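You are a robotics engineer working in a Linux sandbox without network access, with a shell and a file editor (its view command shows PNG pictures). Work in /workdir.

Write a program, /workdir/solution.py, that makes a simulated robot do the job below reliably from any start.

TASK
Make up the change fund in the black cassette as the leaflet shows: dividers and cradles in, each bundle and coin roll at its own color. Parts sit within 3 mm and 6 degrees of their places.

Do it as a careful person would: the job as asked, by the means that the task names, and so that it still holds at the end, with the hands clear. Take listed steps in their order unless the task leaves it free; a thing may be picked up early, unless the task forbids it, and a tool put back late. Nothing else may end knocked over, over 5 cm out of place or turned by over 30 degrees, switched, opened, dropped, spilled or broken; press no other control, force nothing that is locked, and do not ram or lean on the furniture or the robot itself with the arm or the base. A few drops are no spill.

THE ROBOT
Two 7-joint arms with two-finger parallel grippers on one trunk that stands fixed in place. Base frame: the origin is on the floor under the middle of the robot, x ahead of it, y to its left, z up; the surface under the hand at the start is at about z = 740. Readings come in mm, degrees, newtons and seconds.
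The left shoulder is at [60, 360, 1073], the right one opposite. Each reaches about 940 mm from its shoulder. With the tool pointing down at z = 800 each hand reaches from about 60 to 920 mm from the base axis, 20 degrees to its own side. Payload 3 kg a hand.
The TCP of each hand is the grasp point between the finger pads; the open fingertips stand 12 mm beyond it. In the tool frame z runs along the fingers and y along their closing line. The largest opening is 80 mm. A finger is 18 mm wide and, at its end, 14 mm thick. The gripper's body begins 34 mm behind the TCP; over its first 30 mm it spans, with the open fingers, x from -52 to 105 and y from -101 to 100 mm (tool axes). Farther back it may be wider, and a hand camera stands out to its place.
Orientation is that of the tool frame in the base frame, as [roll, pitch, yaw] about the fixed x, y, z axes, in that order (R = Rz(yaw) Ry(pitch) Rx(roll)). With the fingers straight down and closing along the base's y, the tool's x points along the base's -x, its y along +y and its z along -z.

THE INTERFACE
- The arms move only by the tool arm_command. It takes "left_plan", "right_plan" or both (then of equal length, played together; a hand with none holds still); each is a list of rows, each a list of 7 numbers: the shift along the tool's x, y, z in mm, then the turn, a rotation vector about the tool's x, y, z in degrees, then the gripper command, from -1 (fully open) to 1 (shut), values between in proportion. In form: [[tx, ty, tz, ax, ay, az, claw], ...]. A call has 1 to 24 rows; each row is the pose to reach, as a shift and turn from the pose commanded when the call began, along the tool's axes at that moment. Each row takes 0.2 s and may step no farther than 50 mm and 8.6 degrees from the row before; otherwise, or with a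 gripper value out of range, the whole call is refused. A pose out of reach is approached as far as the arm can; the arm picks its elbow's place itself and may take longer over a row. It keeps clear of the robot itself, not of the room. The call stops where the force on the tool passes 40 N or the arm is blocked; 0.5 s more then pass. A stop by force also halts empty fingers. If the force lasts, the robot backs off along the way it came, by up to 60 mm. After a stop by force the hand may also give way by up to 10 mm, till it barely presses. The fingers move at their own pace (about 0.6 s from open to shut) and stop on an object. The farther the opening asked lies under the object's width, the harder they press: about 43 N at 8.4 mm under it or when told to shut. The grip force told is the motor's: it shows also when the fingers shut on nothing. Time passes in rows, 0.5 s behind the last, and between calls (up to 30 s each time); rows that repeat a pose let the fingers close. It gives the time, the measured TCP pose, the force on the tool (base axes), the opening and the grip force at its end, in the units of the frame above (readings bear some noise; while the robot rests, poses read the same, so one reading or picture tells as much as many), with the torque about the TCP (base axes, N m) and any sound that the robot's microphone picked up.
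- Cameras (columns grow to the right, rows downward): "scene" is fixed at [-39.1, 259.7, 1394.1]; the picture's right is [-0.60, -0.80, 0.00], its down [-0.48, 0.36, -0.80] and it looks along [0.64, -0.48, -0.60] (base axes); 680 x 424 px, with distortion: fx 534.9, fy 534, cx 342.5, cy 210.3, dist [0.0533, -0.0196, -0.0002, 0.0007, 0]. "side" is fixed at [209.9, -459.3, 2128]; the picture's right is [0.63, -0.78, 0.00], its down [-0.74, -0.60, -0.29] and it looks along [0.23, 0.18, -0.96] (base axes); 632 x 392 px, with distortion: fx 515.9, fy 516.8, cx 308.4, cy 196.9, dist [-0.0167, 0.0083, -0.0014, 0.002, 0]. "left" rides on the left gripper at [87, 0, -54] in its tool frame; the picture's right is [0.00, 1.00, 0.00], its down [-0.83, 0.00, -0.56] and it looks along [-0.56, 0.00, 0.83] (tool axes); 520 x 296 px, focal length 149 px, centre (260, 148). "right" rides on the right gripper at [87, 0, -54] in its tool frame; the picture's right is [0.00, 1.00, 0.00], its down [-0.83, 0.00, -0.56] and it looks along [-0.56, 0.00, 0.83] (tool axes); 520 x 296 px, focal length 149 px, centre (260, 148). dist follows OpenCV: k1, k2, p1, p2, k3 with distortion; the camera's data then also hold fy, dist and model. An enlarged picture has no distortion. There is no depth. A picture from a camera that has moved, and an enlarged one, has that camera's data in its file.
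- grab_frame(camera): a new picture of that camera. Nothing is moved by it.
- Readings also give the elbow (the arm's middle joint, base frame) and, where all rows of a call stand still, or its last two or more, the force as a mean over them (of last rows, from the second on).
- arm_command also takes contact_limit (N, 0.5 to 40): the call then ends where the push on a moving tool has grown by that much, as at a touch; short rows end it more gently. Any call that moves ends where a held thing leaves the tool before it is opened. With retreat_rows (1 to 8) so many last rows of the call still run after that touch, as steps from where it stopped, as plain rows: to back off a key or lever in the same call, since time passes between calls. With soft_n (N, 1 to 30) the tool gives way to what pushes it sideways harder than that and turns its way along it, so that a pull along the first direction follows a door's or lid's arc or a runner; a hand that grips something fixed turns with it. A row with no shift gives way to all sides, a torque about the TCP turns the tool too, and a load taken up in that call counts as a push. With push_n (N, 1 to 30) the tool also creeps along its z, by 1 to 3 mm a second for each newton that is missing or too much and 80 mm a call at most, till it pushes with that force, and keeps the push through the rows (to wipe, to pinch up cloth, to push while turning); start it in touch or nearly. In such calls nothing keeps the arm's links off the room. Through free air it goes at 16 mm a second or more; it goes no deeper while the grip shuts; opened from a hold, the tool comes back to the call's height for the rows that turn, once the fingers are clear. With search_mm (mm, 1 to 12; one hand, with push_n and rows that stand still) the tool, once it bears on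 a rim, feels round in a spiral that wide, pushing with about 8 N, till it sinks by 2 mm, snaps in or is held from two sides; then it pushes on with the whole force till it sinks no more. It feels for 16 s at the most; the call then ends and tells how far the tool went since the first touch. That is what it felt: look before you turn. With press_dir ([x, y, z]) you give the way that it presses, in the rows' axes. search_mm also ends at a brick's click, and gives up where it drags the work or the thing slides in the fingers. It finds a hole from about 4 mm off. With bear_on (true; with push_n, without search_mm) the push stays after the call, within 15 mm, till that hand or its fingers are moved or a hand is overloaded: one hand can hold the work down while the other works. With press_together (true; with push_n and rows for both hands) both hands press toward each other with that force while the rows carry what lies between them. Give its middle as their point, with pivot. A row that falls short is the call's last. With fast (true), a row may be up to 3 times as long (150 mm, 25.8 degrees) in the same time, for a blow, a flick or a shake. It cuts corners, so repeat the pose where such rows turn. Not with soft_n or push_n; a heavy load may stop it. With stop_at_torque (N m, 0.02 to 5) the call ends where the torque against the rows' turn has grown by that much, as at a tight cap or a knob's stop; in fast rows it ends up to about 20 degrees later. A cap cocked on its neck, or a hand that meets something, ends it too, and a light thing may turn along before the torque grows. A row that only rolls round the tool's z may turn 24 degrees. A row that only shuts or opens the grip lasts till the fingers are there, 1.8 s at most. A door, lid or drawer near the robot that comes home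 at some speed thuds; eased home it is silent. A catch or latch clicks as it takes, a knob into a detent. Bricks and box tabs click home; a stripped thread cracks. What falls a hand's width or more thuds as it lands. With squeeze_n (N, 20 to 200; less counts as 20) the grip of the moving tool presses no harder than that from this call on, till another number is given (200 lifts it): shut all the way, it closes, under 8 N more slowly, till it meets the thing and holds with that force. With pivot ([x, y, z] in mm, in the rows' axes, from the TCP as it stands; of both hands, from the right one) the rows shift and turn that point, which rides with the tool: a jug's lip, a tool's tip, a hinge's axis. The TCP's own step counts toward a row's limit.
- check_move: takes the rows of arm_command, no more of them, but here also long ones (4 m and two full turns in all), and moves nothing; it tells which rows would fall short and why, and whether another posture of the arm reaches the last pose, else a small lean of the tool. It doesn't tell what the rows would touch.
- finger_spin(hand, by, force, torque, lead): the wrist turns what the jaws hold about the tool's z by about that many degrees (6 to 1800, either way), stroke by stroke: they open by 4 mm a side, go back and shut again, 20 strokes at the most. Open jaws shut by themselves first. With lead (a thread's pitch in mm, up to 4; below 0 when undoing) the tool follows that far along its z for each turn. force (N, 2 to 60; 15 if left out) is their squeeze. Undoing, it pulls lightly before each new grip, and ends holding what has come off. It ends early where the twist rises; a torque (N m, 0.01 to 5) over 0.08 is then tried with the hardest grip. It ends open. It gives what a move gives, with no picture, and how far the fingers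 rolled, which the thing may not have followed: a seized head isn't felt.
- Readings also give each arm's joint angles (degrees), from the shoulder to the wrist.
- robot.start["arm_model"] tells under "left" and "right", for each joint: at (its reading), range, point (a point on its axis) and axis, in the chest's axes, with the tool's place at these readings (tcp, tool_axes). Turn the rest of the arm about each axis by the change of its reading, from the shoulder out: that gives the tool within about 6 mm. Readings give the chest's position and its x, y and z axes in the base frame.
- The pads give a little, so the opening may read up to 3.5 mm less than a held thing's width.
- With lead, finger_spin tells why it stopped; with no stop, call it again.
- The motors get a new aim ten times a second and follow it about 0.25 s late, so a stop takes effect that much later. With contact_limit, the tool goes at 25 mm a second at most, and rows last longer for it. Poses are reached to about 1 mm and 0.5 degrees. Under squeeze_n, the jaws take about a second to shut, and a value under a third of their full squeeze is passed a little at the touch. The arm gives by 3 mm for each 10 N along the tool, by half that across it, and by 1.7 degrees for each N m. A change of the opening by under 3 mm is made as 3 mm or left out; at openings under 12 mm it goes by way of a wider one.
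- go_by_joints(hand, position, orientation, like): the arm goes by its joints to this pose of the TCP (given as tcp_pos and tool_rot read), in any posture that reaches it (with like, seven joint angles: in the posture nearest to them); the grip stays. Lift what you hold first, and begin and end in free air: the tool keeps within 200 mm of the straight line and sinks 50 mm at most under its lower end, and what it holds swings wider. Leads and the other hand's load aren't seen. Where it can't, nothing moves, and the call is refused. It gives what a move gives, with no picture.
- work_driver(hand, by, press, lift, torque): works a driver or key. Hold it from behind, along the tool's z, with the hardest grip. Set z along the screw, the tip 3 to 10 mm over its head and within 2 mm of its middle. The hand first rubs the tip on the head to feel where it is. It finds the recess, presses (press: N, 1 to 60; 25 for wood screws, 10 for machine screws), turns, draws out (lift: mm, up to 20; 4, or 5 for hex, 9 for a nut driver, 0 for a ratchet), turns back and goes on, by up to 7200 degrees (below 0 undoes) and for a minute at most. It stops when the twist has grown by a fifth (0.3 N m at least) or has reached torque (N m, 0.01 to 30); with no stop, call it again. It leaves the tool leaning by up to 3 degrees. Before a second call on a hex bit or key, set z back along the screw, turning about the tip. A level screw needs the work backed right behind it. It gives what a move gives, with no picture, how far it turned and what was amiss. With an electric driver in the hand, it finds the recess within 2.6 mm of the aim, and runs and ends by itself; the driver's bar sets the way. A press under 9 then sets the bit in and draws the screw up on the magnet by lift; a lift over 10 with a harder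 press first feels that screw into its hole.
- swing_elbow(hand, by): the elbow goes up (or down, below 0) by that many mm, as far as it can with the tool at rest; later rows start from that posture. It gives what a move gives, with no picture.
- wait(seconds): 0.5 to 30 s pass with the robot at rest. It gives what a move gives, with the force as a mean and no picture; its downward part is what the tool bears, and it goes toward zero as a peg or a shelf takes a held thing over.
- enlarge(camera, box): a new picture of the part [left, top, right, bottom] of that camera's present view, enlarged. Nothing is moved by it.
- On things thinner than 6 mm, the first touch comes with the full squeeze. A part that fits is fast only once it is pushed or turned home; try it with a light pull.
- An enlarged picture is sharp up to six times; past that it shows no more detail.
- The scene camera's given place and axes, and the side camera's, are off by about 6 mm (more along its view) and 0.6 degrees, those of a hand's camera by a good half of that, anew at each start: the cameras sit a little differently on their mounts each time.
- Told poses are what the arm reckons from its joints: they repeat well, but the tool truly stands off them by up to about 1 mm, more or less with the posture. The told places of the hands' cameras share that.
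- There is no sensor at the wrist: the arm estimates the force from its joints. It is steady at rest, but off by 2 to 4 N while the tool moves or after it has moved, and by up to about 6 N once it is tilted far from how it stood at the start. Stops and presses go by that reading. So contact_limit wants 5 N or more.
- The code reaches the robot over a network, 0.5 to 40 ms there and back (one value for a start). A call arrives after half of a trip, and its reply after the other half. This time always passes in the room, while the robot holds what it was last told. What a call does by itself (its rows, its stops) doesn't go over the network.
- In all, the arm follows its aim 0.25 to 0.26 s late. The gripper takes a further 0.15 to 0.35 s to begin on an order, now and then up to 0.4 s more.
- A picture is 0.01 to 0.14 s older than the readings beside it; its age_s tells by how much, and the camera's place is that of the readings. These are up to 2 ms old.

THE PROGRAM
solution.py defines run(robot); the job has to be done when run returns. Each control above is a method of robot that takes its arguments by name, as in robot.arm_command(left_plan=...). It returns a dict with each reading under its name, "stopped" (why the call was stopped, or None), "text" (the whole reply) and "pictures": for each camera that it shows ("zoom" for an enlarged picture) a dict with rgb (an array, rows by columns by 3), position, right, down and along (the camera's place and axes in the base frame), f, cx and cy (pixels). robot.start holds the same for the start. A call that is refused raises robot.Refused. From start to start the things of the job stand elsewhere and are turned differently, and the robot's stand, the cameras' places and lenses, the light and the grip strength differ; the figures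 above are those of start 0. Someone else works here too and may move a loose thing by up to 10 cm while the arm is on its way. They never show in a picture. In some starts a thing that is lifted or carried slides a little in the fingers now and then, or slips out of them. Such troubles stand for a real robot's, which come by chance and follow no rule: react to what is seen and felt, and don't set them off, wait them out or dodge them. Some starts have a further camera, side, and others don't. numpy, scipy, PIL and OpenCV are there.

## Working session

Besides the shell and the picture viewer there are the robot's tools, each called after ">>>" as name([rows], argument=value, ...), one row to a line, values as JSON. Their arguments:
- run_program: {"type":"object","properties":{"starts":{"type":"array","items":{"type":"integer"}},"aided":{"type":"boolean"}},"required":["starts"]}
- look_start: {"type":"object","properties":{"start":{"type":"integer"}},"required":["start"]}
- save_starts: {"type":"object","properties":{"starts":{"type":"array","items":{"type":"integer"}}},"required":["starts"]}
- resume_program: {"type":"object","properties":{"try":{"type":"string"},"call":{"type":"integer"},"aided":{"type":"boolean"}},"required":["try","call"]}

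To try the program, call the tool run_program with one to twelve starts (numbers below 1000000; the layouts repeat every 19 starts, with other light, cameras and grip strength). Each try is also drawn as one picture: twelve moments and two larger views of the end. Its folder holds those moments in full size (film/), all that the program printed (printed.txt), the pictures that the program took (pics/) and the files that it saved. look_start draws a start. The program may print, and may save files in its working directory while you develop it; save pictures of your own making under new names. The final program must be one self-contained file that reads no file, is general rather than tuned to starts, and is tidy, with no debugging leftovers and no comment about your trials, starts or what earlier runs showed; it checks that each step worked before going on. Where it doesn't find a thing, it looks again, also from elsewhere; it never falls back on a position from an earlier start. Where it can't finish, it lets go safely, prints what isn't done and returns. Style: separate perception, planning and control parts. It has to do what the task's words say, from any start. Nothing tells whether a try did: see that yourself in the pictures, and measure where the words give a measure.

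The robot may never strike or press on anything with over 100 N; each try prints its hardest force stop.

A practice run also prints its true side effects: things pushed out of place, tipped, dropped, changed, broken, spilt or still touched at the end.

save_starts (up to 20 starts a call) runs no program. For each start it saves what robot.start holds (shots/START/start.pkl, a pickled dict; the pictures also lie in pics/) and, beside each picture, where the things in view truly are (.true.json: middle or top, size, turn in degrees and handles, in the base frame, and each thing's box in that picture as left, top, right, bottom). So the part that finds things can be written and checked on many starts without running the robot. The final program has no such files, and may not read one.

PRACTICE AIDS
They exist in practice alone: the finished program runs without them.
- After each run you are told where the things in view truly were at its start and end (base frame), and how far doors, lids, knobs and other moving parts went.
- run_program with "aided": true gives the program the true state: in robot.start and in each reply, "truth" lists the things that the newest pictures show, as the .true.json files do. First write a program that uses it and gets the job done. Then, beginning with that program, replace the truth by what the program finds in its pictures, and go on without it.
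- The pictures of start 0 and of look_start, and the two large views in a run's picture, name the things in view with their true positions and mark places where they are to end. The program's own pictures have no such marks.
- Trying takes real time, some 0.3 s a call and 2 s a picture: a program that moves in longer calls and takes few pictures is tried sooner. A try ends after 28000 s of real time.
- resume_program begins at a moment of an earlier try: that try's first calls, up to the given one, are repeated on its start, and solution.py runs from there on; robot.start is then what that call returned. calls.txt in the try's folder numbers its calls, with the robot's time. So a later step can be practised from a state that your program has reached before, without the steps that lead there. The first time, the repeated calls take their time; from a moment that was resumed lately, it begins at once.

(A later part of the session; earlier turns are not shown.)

View /workdir/runs/026_start685623/film.png

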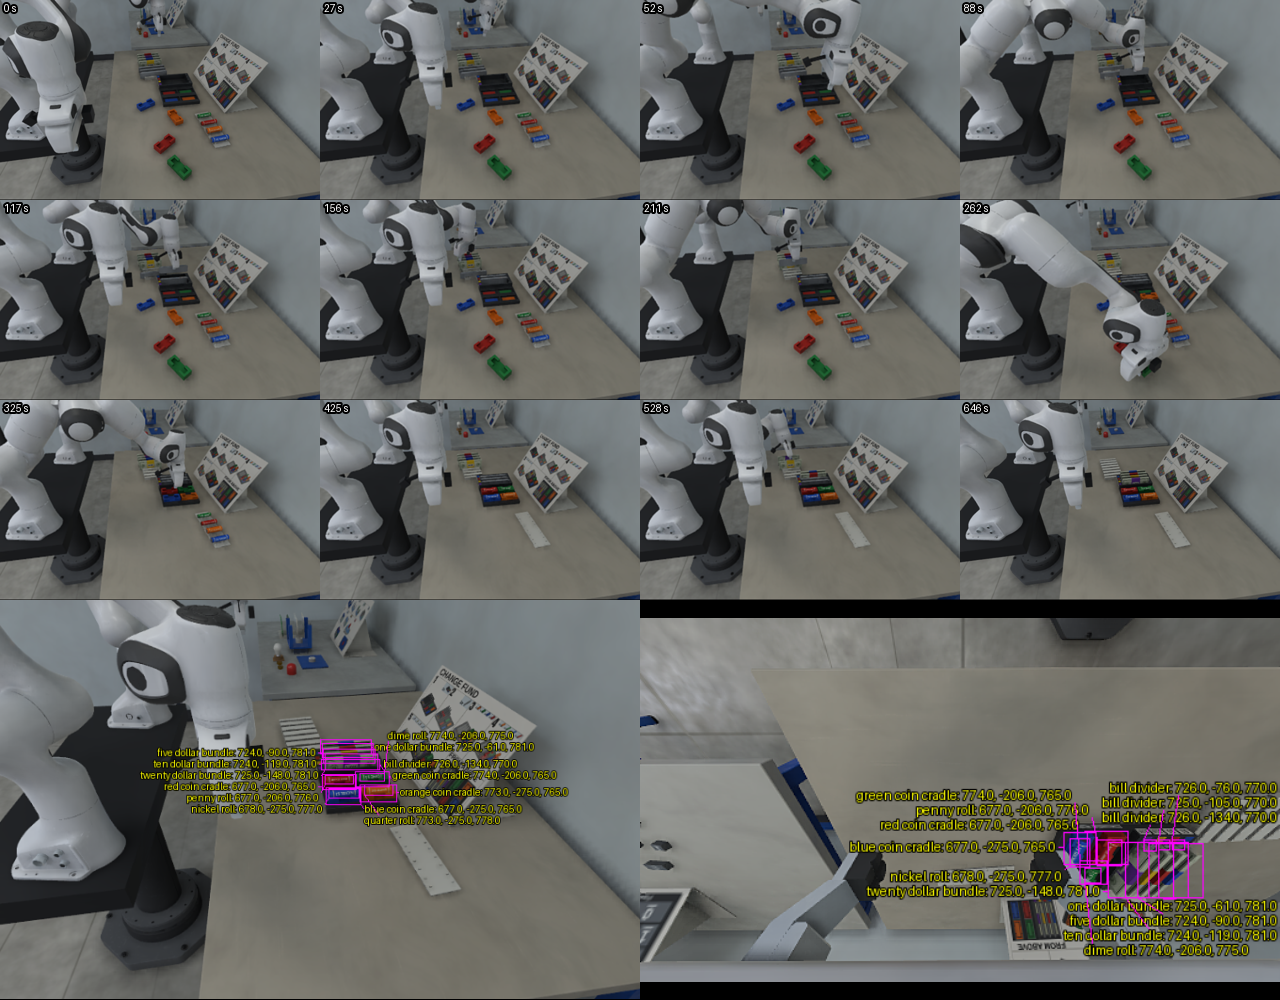

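>>> run_program(starts=[487696,945761,768745,754622,667543,593955,328968,939597,446986])

```text
start 487696: the program ran to its end; ended at 496 s after 394 calls; force stops 0; side effects: none; picture: runs/027_start487696/film.png
truly, at the start (base frame, mm): bill divider middle [671.0, 152.0, 767.0], turned -28.0 degrees; bill divider middle [688.0, 186.0, 767.0], turned -28.0 degrees; bill divider middle [706.0, 219.0, 767.0], turned -28.0 degrees; one dollar bundle middle [742.0, 286.0, 778.0], turned -28.0 degrees; five dollar bundle middle [777.0, 354.0, 778.0], turned -28.0 degrees; ten dollar bundle middle [724.0, 253.0, 778.0], turned -28.0 degrees; twenty dollar bundle middle [760.0, 320.0, 778.0], turned -28.0 degrees; red coin cradle middle [577.0, -455.0, 753.0], turned -93.0 degrees; penny roll middle [770.0, -388.0, 755.0], turned -103.0 degrees; blue coin cradle middle [441.0, -249.0, 753.0], turned 141.0 degrees; nickel roll middle [746.0, -489.0, 756.0], turned -103.0 degrees; green coin cradle middle [577.0, -573.0, 753.0], turned -123.0 degrees; dime roll middle [782.0, -338.0, 754.0], turned -103.0 degrees; orange coin cradle middle [586.0, -318.0, 753.0], turned -92.0 degrees; quarter roll middle [758.0, -437.0, 757.0], turned -103.0 degrees; bill rack middle [724.0, 253.0, 750.0], turned -28.0 degrees
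truly, at the end (base frame, mm): bill divider middle [674.0, 24.0, 770.0], turned 0.0 degrees; bill divider middle [675.0, -34.0, 770.0], turned 0.0 degrees; bill divider middle [675.0, -5.0, 770.0], turned 0.0 degrees; one dollar bundle middle [673.0, 39.0, 781.0], turned 0.0 degrees; five dollar bundle middle [675.0, 9.0, 781.0], turned 0.0 degrees; ten dollar bundle middle [675.0, -19.0, 781.0], turned 0.0 degrees; twenty dollar bundle middle [674.0, -49.0, 781.0], turned 0.0 degrees; red coin cradle middle [627.0, -106.0, 765.0], turned -90.0 degrees; penny roll middle [627.0, -107.0, 776.0], turned -90.0 degrees; blue coin cradle middle [627.0, -175.0, 765.0], turned 90.0 degrees; nickel roll middle [628.0, -175.0, 777.0], turned -90.0 degrees; green coin cradle middle [724.0, -106.0, 765.0], turned -90.0 degrees; dime roll middle [724.0, -106.0, 775.0], turned -90.0 degrees; orange coin cradle middle [724.0, -175.0, 765.0], turned -90.0 degrees; quarter roll middle [724.0, -175.0, 778.0], turned -90.0 degrees; coin roll rest middle [764.0, -413.0, 744.0], turned -103.0 degrees
The change fund is made up.

start 945761: the program ran to its end; ended at 473 s after 385 calls; force stops 0; side effects: none; picture: runs/027_start945761/film.png
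truly, at the start (base frame, mm): bill divider middle [635.0, 114.0, 767.0], turned 4.0 degrees; bill divider middle [632.0, 151.0, 767.0], turned 4.0 degrees; bill divider middle [630.0, 189.0, 767.0], turned 4.0 degrees; one dollar bundle middle [624.0, 265.0, 778.0], turned 4.0 degrees; five dollar bundle middle [619.0, 341.0, 778.0], turned 4.0 degrees; ten dollar bundle middle [627.0, 227.0, 778.0], turned 4.0 degrees; twenty dollar bundle middle [621.0, 303.0, 778.0], turned 4.0 degrees; red coin cradle middle [452.0, -431.0, 753.0], turned 72.0 degrees; penny roll middle [745.0, -365.0, 755.0], turned -94.0 degrees; blue coin cradle middle [456.0, -205.0, 753.0], turned 73.0 degrees; nickel roll middle [739.0, -469.0, 756.0], turned -94.0 degrees; green coin cradle middle [601.0, -526.0, 753.0], turned -157.0 degrees; dime roll middle [748.0, -314.0, 754.0], turned -94.0 degrees; orange coin cradle middle [605.0, -293.0, 753.0], turned -102.0 degrees; quarter roll middle [742.0, -416.0, 757.0], turned -94.0 degrees; bill rack middle [627.0, 227.0, 750.0], turned 4.0 degrees
truly, at the end (base frame, mm): bill divider middle [626.0, -4.0, 770.0], turned 0.0 degrees; bill divider middle [624.0, -33.0, 770.0], turned 0.0 degrees; bill divider middle [626.0, 24.0, 770.0], turned 0.0 degrees; one dollar bundle middle [624.0, 40.0, 781.0], turned 0.0 degrees; five dollar bundle middle [625.0, 11.0, 781.0], turned 0.0 degrees; ten dollar bundle middle [624.0, -19.0, 781.0], turned 0.0 degrees; twenty dollar bundle middle [624.0, -48.0, 781.0], turned 0.0 degrees; red coin cradle middle [577.0, -106.0, 765.0], turned 90.0 degrees; penny roll middle [578.0, -106.0, 776.0], turned -90.0 degrees; blue coin cradle middle [577.0, -175.0, 765.0], turned 90.0 degrees; nickel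 roll middle [577.0, -174.0, 777.0], turned -90.0 degrees; green coin cradle middle [673.0, -106.0, 765.0], turned -90.0 degrees; dime roll middle [674.0, -106.0, 775.0], turned -90.0 degrees; orange coin cradle middle [673.0, -175.0, 765.0], turned -90.0 degrees; quarter roll middle [674.0, -175.0, 778.0], turned -90.0 degrees; coin roll rest middle [743.0, -392.0, 744.0], turned -94.0 degrees
The change fund is made up.

start 768745: the program ran to its end; ended at 531 s after 408 calls; force stops 0; side effects: none; picture: runs/027_start768745/film.png
truly, at the start (base frame, mm): bill divider middle [709.0, -4.0, 767.0], turned 13.0 degrees; bill divider middle [700.0, 33.0, 767.0], turned 13.0 degrees; bill divider middle [692.0, 70.0, 767.0], turned 13.0 degrees; one dollar bundle middle [674.0, 144.0, 778.0], turned 13.0 degrees; five dollar bundle middle [657.0, 218.0, 778.0], turned 13.0 degrees; ten dollar bundle middle [683.0, 107.0, 778.0], turned 13.0 degrees; twenty dollar bundle middle [665.0, 181.0, 778.0], turned 13.0 degrees; red coin cradle middle [520.0, -603.0, 753.0], turned -98.0 degrees; penny roll middle [740.0, -525.0, 755.0], turned -83.0 degrees; blue coin cradle middle [432.0, -296.0, 753.0], turned -106.0 degrees; nickel roll middle [753.0, -628.0, 756.0], turned -83.0 degrees; green coin cradle middle [548.0, -737.0, 753.0], turned 113.0 degrees; dime roll middle [734.0, -474.0, 754.0], turned -83.0 degrees; orange coin cradle middle [589.0, -524.0, 753.0], turned -92.0 degrees; quarter roll middle [747.0, -576.0, 757.0], turned -83.0 degrees; change fund cassette middle [625.0, -230.0, 761.0], turned -90.0 degrees
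truly, at the end (base frame, mm): bill divider middle [625.0, -125.0, 770.0], turned 0.0 degrees; bill divider middle [625.0, -155.0, 770.0], turned 0.0 degrees; bill divider middle [625.0, -184.0, 770.0], turned 0.0 degrees; one dollar bundle middle [625.0, -111.0, 781.0], turned 0.0 degrees; five dollar bundle middle [626.0, -140.0, 781.0], turned 0.0 degrees; ten dollar bundle middle [625.0, -169.0, 781.0], turned 1.0 degrees; twenty dollar bundle middle [625.0, -198.0, 781.0], turned 0.0 degrees; red coin cradle middle [577.0, -256.0, 765.0], turned -90.0 degrees; penny roll middle [578.0, -256.0, 776.0], turned -90.0 degrees; blue coin cradle middle [577.0, -324.0, 765.0], turned -90.0 degrees; nickel roll middle [577.0, -325.0, 777.0], turned -90.0 degrees; green coin cradle middle [674.0, -257.0, 765.0], turned 90.0 degrees; dime roll middle [675.0, -256.0, 775.0], turned -90.0 degrees; orange coin cradle middle [674.0, -324.0, 765.0], turned -90.0 degrees; quarter roll middle [673.0, -324.0, 778.0], turned -90.0 degrees; coin roll rest middle [744.0, -552.0, 744.0], turned -83.0 degrees
The yellow bundle: it does not seem to sit right.
The change fund is made up.

start 754622: the program ran to its end; ended at 519 s after 418 calls; force stops 0; side effects: none; picture: runs/027_start754622/film.png
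truly, at the start (base frame, mm): bill divider middle [600.0, 53.0, 767.0], turned -3.0 degrees; bill divider middle [602.0, 91.0, 767.0], turned -3.0 degrees; bill divider middle [604.0, 129.0, 767.0], turned -3.0 degrees; one dollar bundle middle [608.0, 205.0, 778.0], turned -3.0 degrees; five dollar bundle middle [611.0, 281.0, 778.0], turned -3.0 degrees; ten dollar bundle middle [606.0, 167.0, 778.0], turned -3.0 degrees; twenty dollar bundle middle [609.0, 243.0, 778.0], turned -3.0 degrees; red coin cradle middle [512.0, -371.0, 753.0], turned -144.0 degrees; penny roll middle [763.0, -394.0, 755.0], turned -87.0 degrees; blue coin cradle middle [657.0, -321.0, 753.0], turned -90.0 degrees; nickel roll middle [769.0, -497.0, 756.0], turned -87.0 degrees; green coin cradle middle [526.0, -641.0, 753.0], turned 25.0 degrees; dime roll middle [760.0, -342.0, 754.0], turned -87.0 degrees; orange coin cradle middle [623.0, -415.0, 753.0], turned 55.0 degrees; quarter roll middle [766.0, -445.0, 757.0], turned -87.0 degrees; bill rack middle [606.0, 167.0, 750.0], turned -3.0 degrees
truly, at the end (base frame, mm): bill divider middle [675.0, -26.0, 770.0], turned 0.0 degrees; bill divider middle [675.0, -55.0, 770.0], turned 0.0 degrees; bill divider middle [675.0, -84.0, 770.0], turned 0.0 degrees; one dollar bundle middle [675.0, -11.0, 781.0], turned 0.0 degrees; five dollar bundle middle [675.0, -41.0, 781.0], turned 0.0 degrees; ten dollar bundle middle [674.0, -69.0, 781.0], turned 0.0 degrees; twenty dollar bundle middle [675.0, -98.0, 781.0], turned 0.0 degrees; red coin cradle middle [627.0, -157.0, 765.0], turned -90.0 degrees; penny roll middle [627.0, -156.0, 776.0], turned -90.0 degrees; blue coin cradle middle [627.0, -225.0, 765.0], turned -90.0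 degrees; nickel roll middle [627.0, -224.0, 777.0], turned -90.0 degrees; green coin cradle middle [724.0, -157.0, 765.0], turned 90.0 degrees; dime roll middle [724.0, -157.0, 775.0], turned -90.0 degrees; orange coin cradle middle [723.0, -225.0, 765.0], turned 90.0 degrees; quarter roll middle [723.0, -224.0, 778.0], turned -90.0 degrees; coin roll rest middle [764.0, -421.0, 744.0], turned -87.0 degrees
The green cradle: it slipped out of the fingers.
The change fund is made up.

start 667543: the program ran to its end; ended at 474 s after 385 calls; force stops 0; side effects: none; picture: runs/027_start667543/film.png
truly, at the start (base frame, mm): bill divider middle [663.0, 58.0, 767.0], turned -11.0 degrees; bill divider middle [670.0, 95.0, 767.0], turned -11.0 degrees; bill divider middle [678.0, 133.0, 767.0], turned -11.0 degrees; one dollar bundle middle [692.0, 207.0, 778.0], turned -11.0 degrees; five dollar bundle middle [706.0, 282.0, 778.0], turned -11.0 degrees; ten dollar bundle middle [685.0, 170.0, 778.0], turned -11.0 degrees; twenty dollar bundle middle [699.0, 245.0, 778.0], turned -11.0 degrees; red coin cradle middle [585.0, -499.0, 753.0], turned 178.0 degrees; penny roll middle [757.0, -380.0, 755.0], turned -67.0 degrees; blue coin cradle middle [500.0, -287.0, 753.0], turned -95.0 degrees; nickel roll middle [798.0, -475.0, 756.0], turned -67.0 degrees; green coin cradle middle [560.0, -619.0, 753.0], turned -108.0 degrees; dime roll middle [737.0, -332.0, 754.0], turned -67.0 degrees; orange coin cradle middle [485.0, -406.0, 753.0], turned 117.0 degrees; quarter roll middle [777.0, -426.0, 757.0], turned -67.0 degrees; bill rack middle [685.0, 170.0, 750.0], turned -11.0 degrees
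truly, at the end (base frame, mm): bill divider middle [675.0, -26.0, 770.0], turned 0.0 degrees; bill divider middle [675.0, -84.0, 770.0], turned 0.0 degrees; bill divider middle [676.0, -55.0, 770.0], turned 0.0 degrees; one dollar bundle middle [674.0, -11.0, 781.0], turned 0.0 degrees; five dollar bundle middle [675.0, -39.0, 781.0], turned 0.0 degrees; ten dollar bundle middle [674.0, -69.0, 781.0], turned 0.0 degrees; twenty dollar bundle middle [674.0, -98.0, 781.0], turned 0.0 degrees; red coin cradle middle [627.0, -157.0, 765.0], turned -90.0 degrees; penny roll middle [627.0, -156.0, 776.0], turned -90.0 degrees; blue coin cradle middle [627.0, -224.0, 765.0], turned -90.0 degrees; nickel roll middle [627.0, -225.0, 777.0], turned -90.0 degrees; green coin cradle middle [724.0, -157.0, 765.0], turned -90.0 degrees; dime roll middle [723.0, -156.0, 775.0], turned -90.0 degrees; orange coin cradle middle [724.0, -225.0, 765.0], turned 90.0 degrees; quarter roll middle [724.0, -224.0, 778.0], turned -90.0 degrees; coin roll rest middle [767.0, -404.0, 744.0], turned -67.0 degrees
The change fund is made up.

start 593955: the program ran to its end; ended at 677 s after 508 calls; force stops 0; side effects: none; picture: runs/027_start593955/film.png
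truly, at the start (base frame, mm): bill divider middle [744.0, 8.0, 767.0], turned 18.0 degrees; bill divider middle [732.0, 45.0, 767.0], turned 18.0 degrees; bill divider middle [720.0, 81.0, 767.0], turned 18.0 degrees; one dollar bundle middle [697.0, 153.0, 778.0], turned 18.0 degrees; five dollar bundle middle [674.0, 225.0, 778.0], turned 18.0 degrees; ten dollar bundle middle [709.0, 117.0, 778.0], turned 18.0 degrees; twenty dollar bundle middle [685.0, 189.0, 778.0], turned 18.0 degrees; red coin cradle middle [750.0, -567.0, 753.0], turned -91.0 degrees; penny roll middle [874.0, -469.0, 755.0], turned -80.0 degrees; blue coin cradle middle [601.0, -395.0, 753.0], turned 132.0 degrees; nickel roll middle [892.0, -571.0, 756.0], turned -80.0 degrees; green coin cradle middle [688.0, -662.0, 753.0], turned -66.0 degrees; dime roll middle [865.0, -418.0, 754.0], turned -80.0 degrees; orange coin cradle middle [729.0, -433.0, 753.0], turned -84.0 degrees; quarter roll middle [883.0, -519.0, 757.0], turned -80.0 degrees; bill rack middle [709.0, 117.0, 750.0], turned 18.0 degrees
truly, at the end (base frame, mm): bill divider middle [775.0, -155.0, 770.0], turned 0.0 degrees; bill divider middle [775.0, -184.0, 770.0], turned 0.0 degrees; bill divider middle [776.0, -126.0, 770.0], turned 0.0 degrees; one dollar bundle middle [774.0, -112.0, 781.0], turned 0.0 degrees; five dollar bundle middle [774.0, -141.0, 781.0], turned 0.0 degrees; ten dollar bundle middle [775.0, -170.0, 781.0], turned 0.0 degrees; twenty dollar bundle middle [774.0, -198.0, 781.0], turned 0.0 degrees; red coin cradle middle [727.0, -257.0, 765.0], turned -90.0 degrees; penny roll middle [727.0, -256.0, 776.0], turned -90.0 degrees; blue coin cradle middle [727.0, -325.0, 765.0], turned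 90.0 degrees; nickel roll middle [728.0, -324.0, 777.0], turned -90.0 degrees; green coin cradle middle [823.0, -257.0, 765.0], turned -90.0 degrees; dime roll middle [823.0, -256.0, 775.0], turned -90.0 degrees; orange coin cradle middle [824.0, -325.0, 765.0], turned -90.0 degrees; quarter roll middle [824.0, -326.0, 778.0], turned -90.0 degrees
The green cradle: it slipped out of the fingers.
The green cradle: it cannot be put in as it is held.
The red cradle: it slipped out of the fingers.
The change fund is made up.

start 328968: the program ran to its end; ended at 566 s after 452 calls; force stops 0; side effects: none; picture: runs/027_start328968/film.png
truly, at the start (base frame, mm): bill divider middle [561.0, 120.0, 767.0], turned -10.0 degrees; bill divider middle [568.0, 158.0, 767.0], turned -10.0 degrees; bill divider middle [574.0, 195.0, 767.0], turned -10.0 degrees; one dollar bundle middle [587.0, 270.0, 778.0], turned -10.0 degrees; five dollar bundle middle [600.0, 345.0, 778.0], turned -10.0 degrees; ten dollar bundle middle [581.0, 232.0, 778.0], turned -10.0 degrees; twenty dollar bundle middle [594.0, 307.0, 778.0], turned -10.0 degrees; red coin cradle middle [587.0, -437.0, 753.0], turned -69.0 degrees; penny roll middle [742.0, -360.0, 755.0], turned -96.0 degrees; blue coin cradle middle [574.0, -269.0, 753.0], turned -97.0 degrees; nickel roll middle [731.0, -463.0, 756.0], turned -96.0 degrees; green coin cradle middle [472.0, -580.0, 753.0], turned -126.0 degrees; dime roll middle [747.0, -308.0, 754.0], turned -96.0 degrees; orange coin cradle middle [615.0, -337.0, 753.0], turned -80.0 degrees; quarter roll middle [736.0, -410.0, 757.0], turned -96.0 degrees; bill rack middle [581.0, 232.0, 750.0], turned -10.0 degrees
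truly, at the end (base frame, mm): bill divider middle [674.0, -5.0, 770.0], turned 0.0 degrees; bill divider middle [675.0, 24.0, 770.0], turned 0.0 degrees; bill divider middle [675.0, -34.0, 770.0], turned 0.0 degrees; one dollar bundle middle [674.0, 38.0, 781.0], turned 0.0 degrees; five dollar bundle middle [675.0, 10.0, 781.0], turned 0.0 degrees; ten dollar bundle middle [674.0, -19.0, 781.0], turned 0.0 degrees; twenty dollar bundle middle [674.0, -48.0, 781.0], turned 0.0 degrees; red coin cradle middle [627.0, -107.0, 765.0], turned -90.0 degrees; penny roll middle [628.0, -107.0, 776.0], turned -90.0 degrees; blue coin cradle middle [627.0, -175.0, 765.0], turned -90.0 degrees; nickel roll middle [628.0, -174.0, 777.0], turned -90.0 degrees; green coin cradle middle [724.0, -107.0, 765.0], turned -90.0 degrees; dime roll middle [723.0, -106.0, 775.0], turned -90.0 degrees; orange coin cradle middle [723.0, -175.0, 765.0], turned -90.0 degrees; quarter roll middle [723.0, -175.0, 778.0], turned -90.0 degrees; bill rack middle [581.0, 232.0, 750.0], turned -10.0 degrees
The divider: it slipped out of the fingers.
The purple bundle: it does not seem to sit right.
The change fund is made up.

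start 939597: the program ran to its end; ended at 475 s after 397 calls; force stops 0; side effects: none; picture: runs/027_start939597/film.png
truly, at the start (base frame, mm): bill divider middle [524.0, 7.0, 767.0], turned 3.0 degrees; bill divider middle [522.0, 45.0, 767.0], turned 3.0 degrees; bill divider middle [520.0, 83.0, 767.0], turned 3.0 degrees; one dollar bundle middle [516.0, 159.0, 778.0], turned 3.0 degrees; five dollar bundle middle [512.0, 235.0, 778.0], turned 3.0 degrees; ten dollar bundle middle [518.0, 121.0, 778.0], turned 3.0 degrees; twenty dollar bundle middle [514.0, 197.0, 778.0], turned 3.0 degrees; red coin cradle middle [553.0, -532.0, 753.0], turned 130.0 degrees; penny roll middle [704.0, -433.0, 755.0], turned -86.0 degrees; blue coin cradle middle [560.0, -372.0, 753.0], turned -92.0 degrees; nickel roll middle [711.0, -536.0, 756.0], turned -86.0 degrees; green coin cradle middle [523.0, -663.0, 753.0], turned -7.0 degrees; dime roll middle [701.0, -381.0, 754.0], turned -86.0 degrees; orange coin cradle middle [453.0, -423.0, 753.0], turned 89.0 degrees; quarter roll middle [708.0, -484.0, 757.0], turned -86.0 degrees; bill rack middle [518.0, 121.0, 750.0], turned 3.0 degrees
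truly, at the end (base frame, mm): bill divider middle [625.0, -105.0, 770.0], turned 0.0 degrees; bill divider middle [625.0, -76.0, 770.0], turned 0.0 degrees; bill divider middle [625.0, -134.0, 770.0], turned 0.0 degrees; one dollar bundle middle [624.0, -60.0, 781.0], turned 0.0 degrees; five dollar bundle middle [624.0, -89.0, 781.0], turned 0.0 degrees; ten dollar bundle middle [625.0, -119.0, 781.0], turned 0.0 degrees; twenty dollar bundle middle [625.0, -147.0, 781.0], turned 0.0 degrees; red coin cradle middle [577.0, -206.0, 765.0], turned 90.0 degrees; penny roll middle [577.0, -206.0, 776.0], turned -90.0 degrees; blue coin cradle middle [577.0, -275.0, 765.0], turned -90.0 degrees; nickel roll middle [578.0, -275.0, 777.0], turned -90.0 degrees; green coin cradle middle [674.0, -206.0, 765.0], turned 90.0 degrees; dime roll middle [673.0, -206.0, 775.0], turned -90.0 degrees; orange coin cradle middle [673.0, -274.0, 765.0], turned 90.0 degrees; quarter roll middle [672.0, -275.0, 778.0], turned -90.0 degrees; coin roll rest middle [706.0, -459.0, 744.0], turned -86.0 degrees
The change fund is made up.

start 446986: the program ran to its end; ended at 551 s after 431 calls; force stops 0; side effects: none; picture: runs/027_start446986/film.png
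truly, at the start (base frame, mm): bill divider middle [653.0, 99.0, 767.0], turned -16.0 degrees; bill divider middle [664.0, 136.0, 767.0], turned -16.0 degrees; bill divider middle [674.0, 172.0, 767.0], turned -16.0 degrees; one dollar bundle middle [696.0, 245.0, 778.0], turned -16.0 degrees; five dollar bundle middle [717.0, 318.0, 778.0], turned -16.0 degrees; ten dollar bundle middle [685.0, 209.0, 778.0], turned -16.0 degrees; twenty dollar bundle middle [706.0, 282.0, 778.0], turned -16.0 degrees; red coin cradle middle [506.0, -492.0, 753.0], turned -58.0 degrees; penny roll middle [731.0, -401.0, 755.0], turned -113.0 degrees; blue coin cradle middle [535.0, -314.0, 753.0], turned -83.0 degrees; nickel roll middle [691.0, -496.0, 756.0], turned -113.0 degrees; green coin cradle middle [597.0, -620.0, 753.0], turned 50.0 degrees; dime roll middle [750.0, -353.0, 754.0], turned -113.0 degrees; orange coin cradle middle [382.0, -360.0, 753.0], turned 109.0 degrees; quarter roll middle [711.0, -448.0, 757.0], turned -113.0 degrees; bill rack middle [685.0, 209.0, 750.0], turned -16.0 degrees
truly, at the end (base frame, mm): bill divider middle [625.0, -83.0, 770.0], turned 0.0 degrees; bill divider middle [626.0, -55.0, 770.0], turned 0.0 degrees; bill divider middle [625.0, -26.0, 770.0], turned 0.0 degrees; one dollar bundle middle [624.0, -11.0, 781.0], turned 0.0 degrees; five dollar bundle middle [624.0, -40.0, 781.0], turned 0.0 degrees; ten dollar bundle middle [625.0, -69.0, 781.0], turned 0.0 degrees; twenty dollar bundle middle [625.0, -97.0, 781.0], turned 0.0 degrees; red coin cradle middle [577.0, -156.0, 765.0], turned -90.0 degrees; penny roll middle [577.0, -155.0, 776.0], turned -90.0 degrees; blue coin cradle middle [577.0, -225.0, 765.0],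 turned -90.0 degrees; nickel roll middle [577.0, -224.0, 777.0], turned -90.0 degrees; green coin cradle middle [673.0, -157.0, 765.0], turned 90.0 degrees; dime roll middle [674.0, -156.0, 775.0], turned -90.0 degrees; orange coin cradle middle [674.0, -224.0, 765.0], turned 90.0 degrees; quarter roll middle [674.0, -223.0, 778.0], turned -90.0 degrees; coin roll rest middle [721.0, -425.0, 744.0], turned -113.0 degrees
The blue cradle: it slipped out of the fingers.
The change fund is made up.
```

```bash
cd /workdir && md5sum solution.py runs/02[67]_start*/solution.py | awk '{print $1}' | sort | uniq -c && cat runs/02[67]_start*/printed.txt | sed 's/^The [a-z ]*: //' | sort | uniq -c && echo "tries with slips: $(grep -l slipped runs/02[67]_start*/printed.txt | wc -l)"
```

```text
     20 a8f37c15e1281ac51eabab7435edec3f
     19 The change fund is made up.
      1 it cannot be put in as it is held.
      6 it does not seem to sit right.
      3 it is not where it was seen.
     10 it slipped out of the fingers.
      1 the fingers missed it.
tries with slips: 9
```

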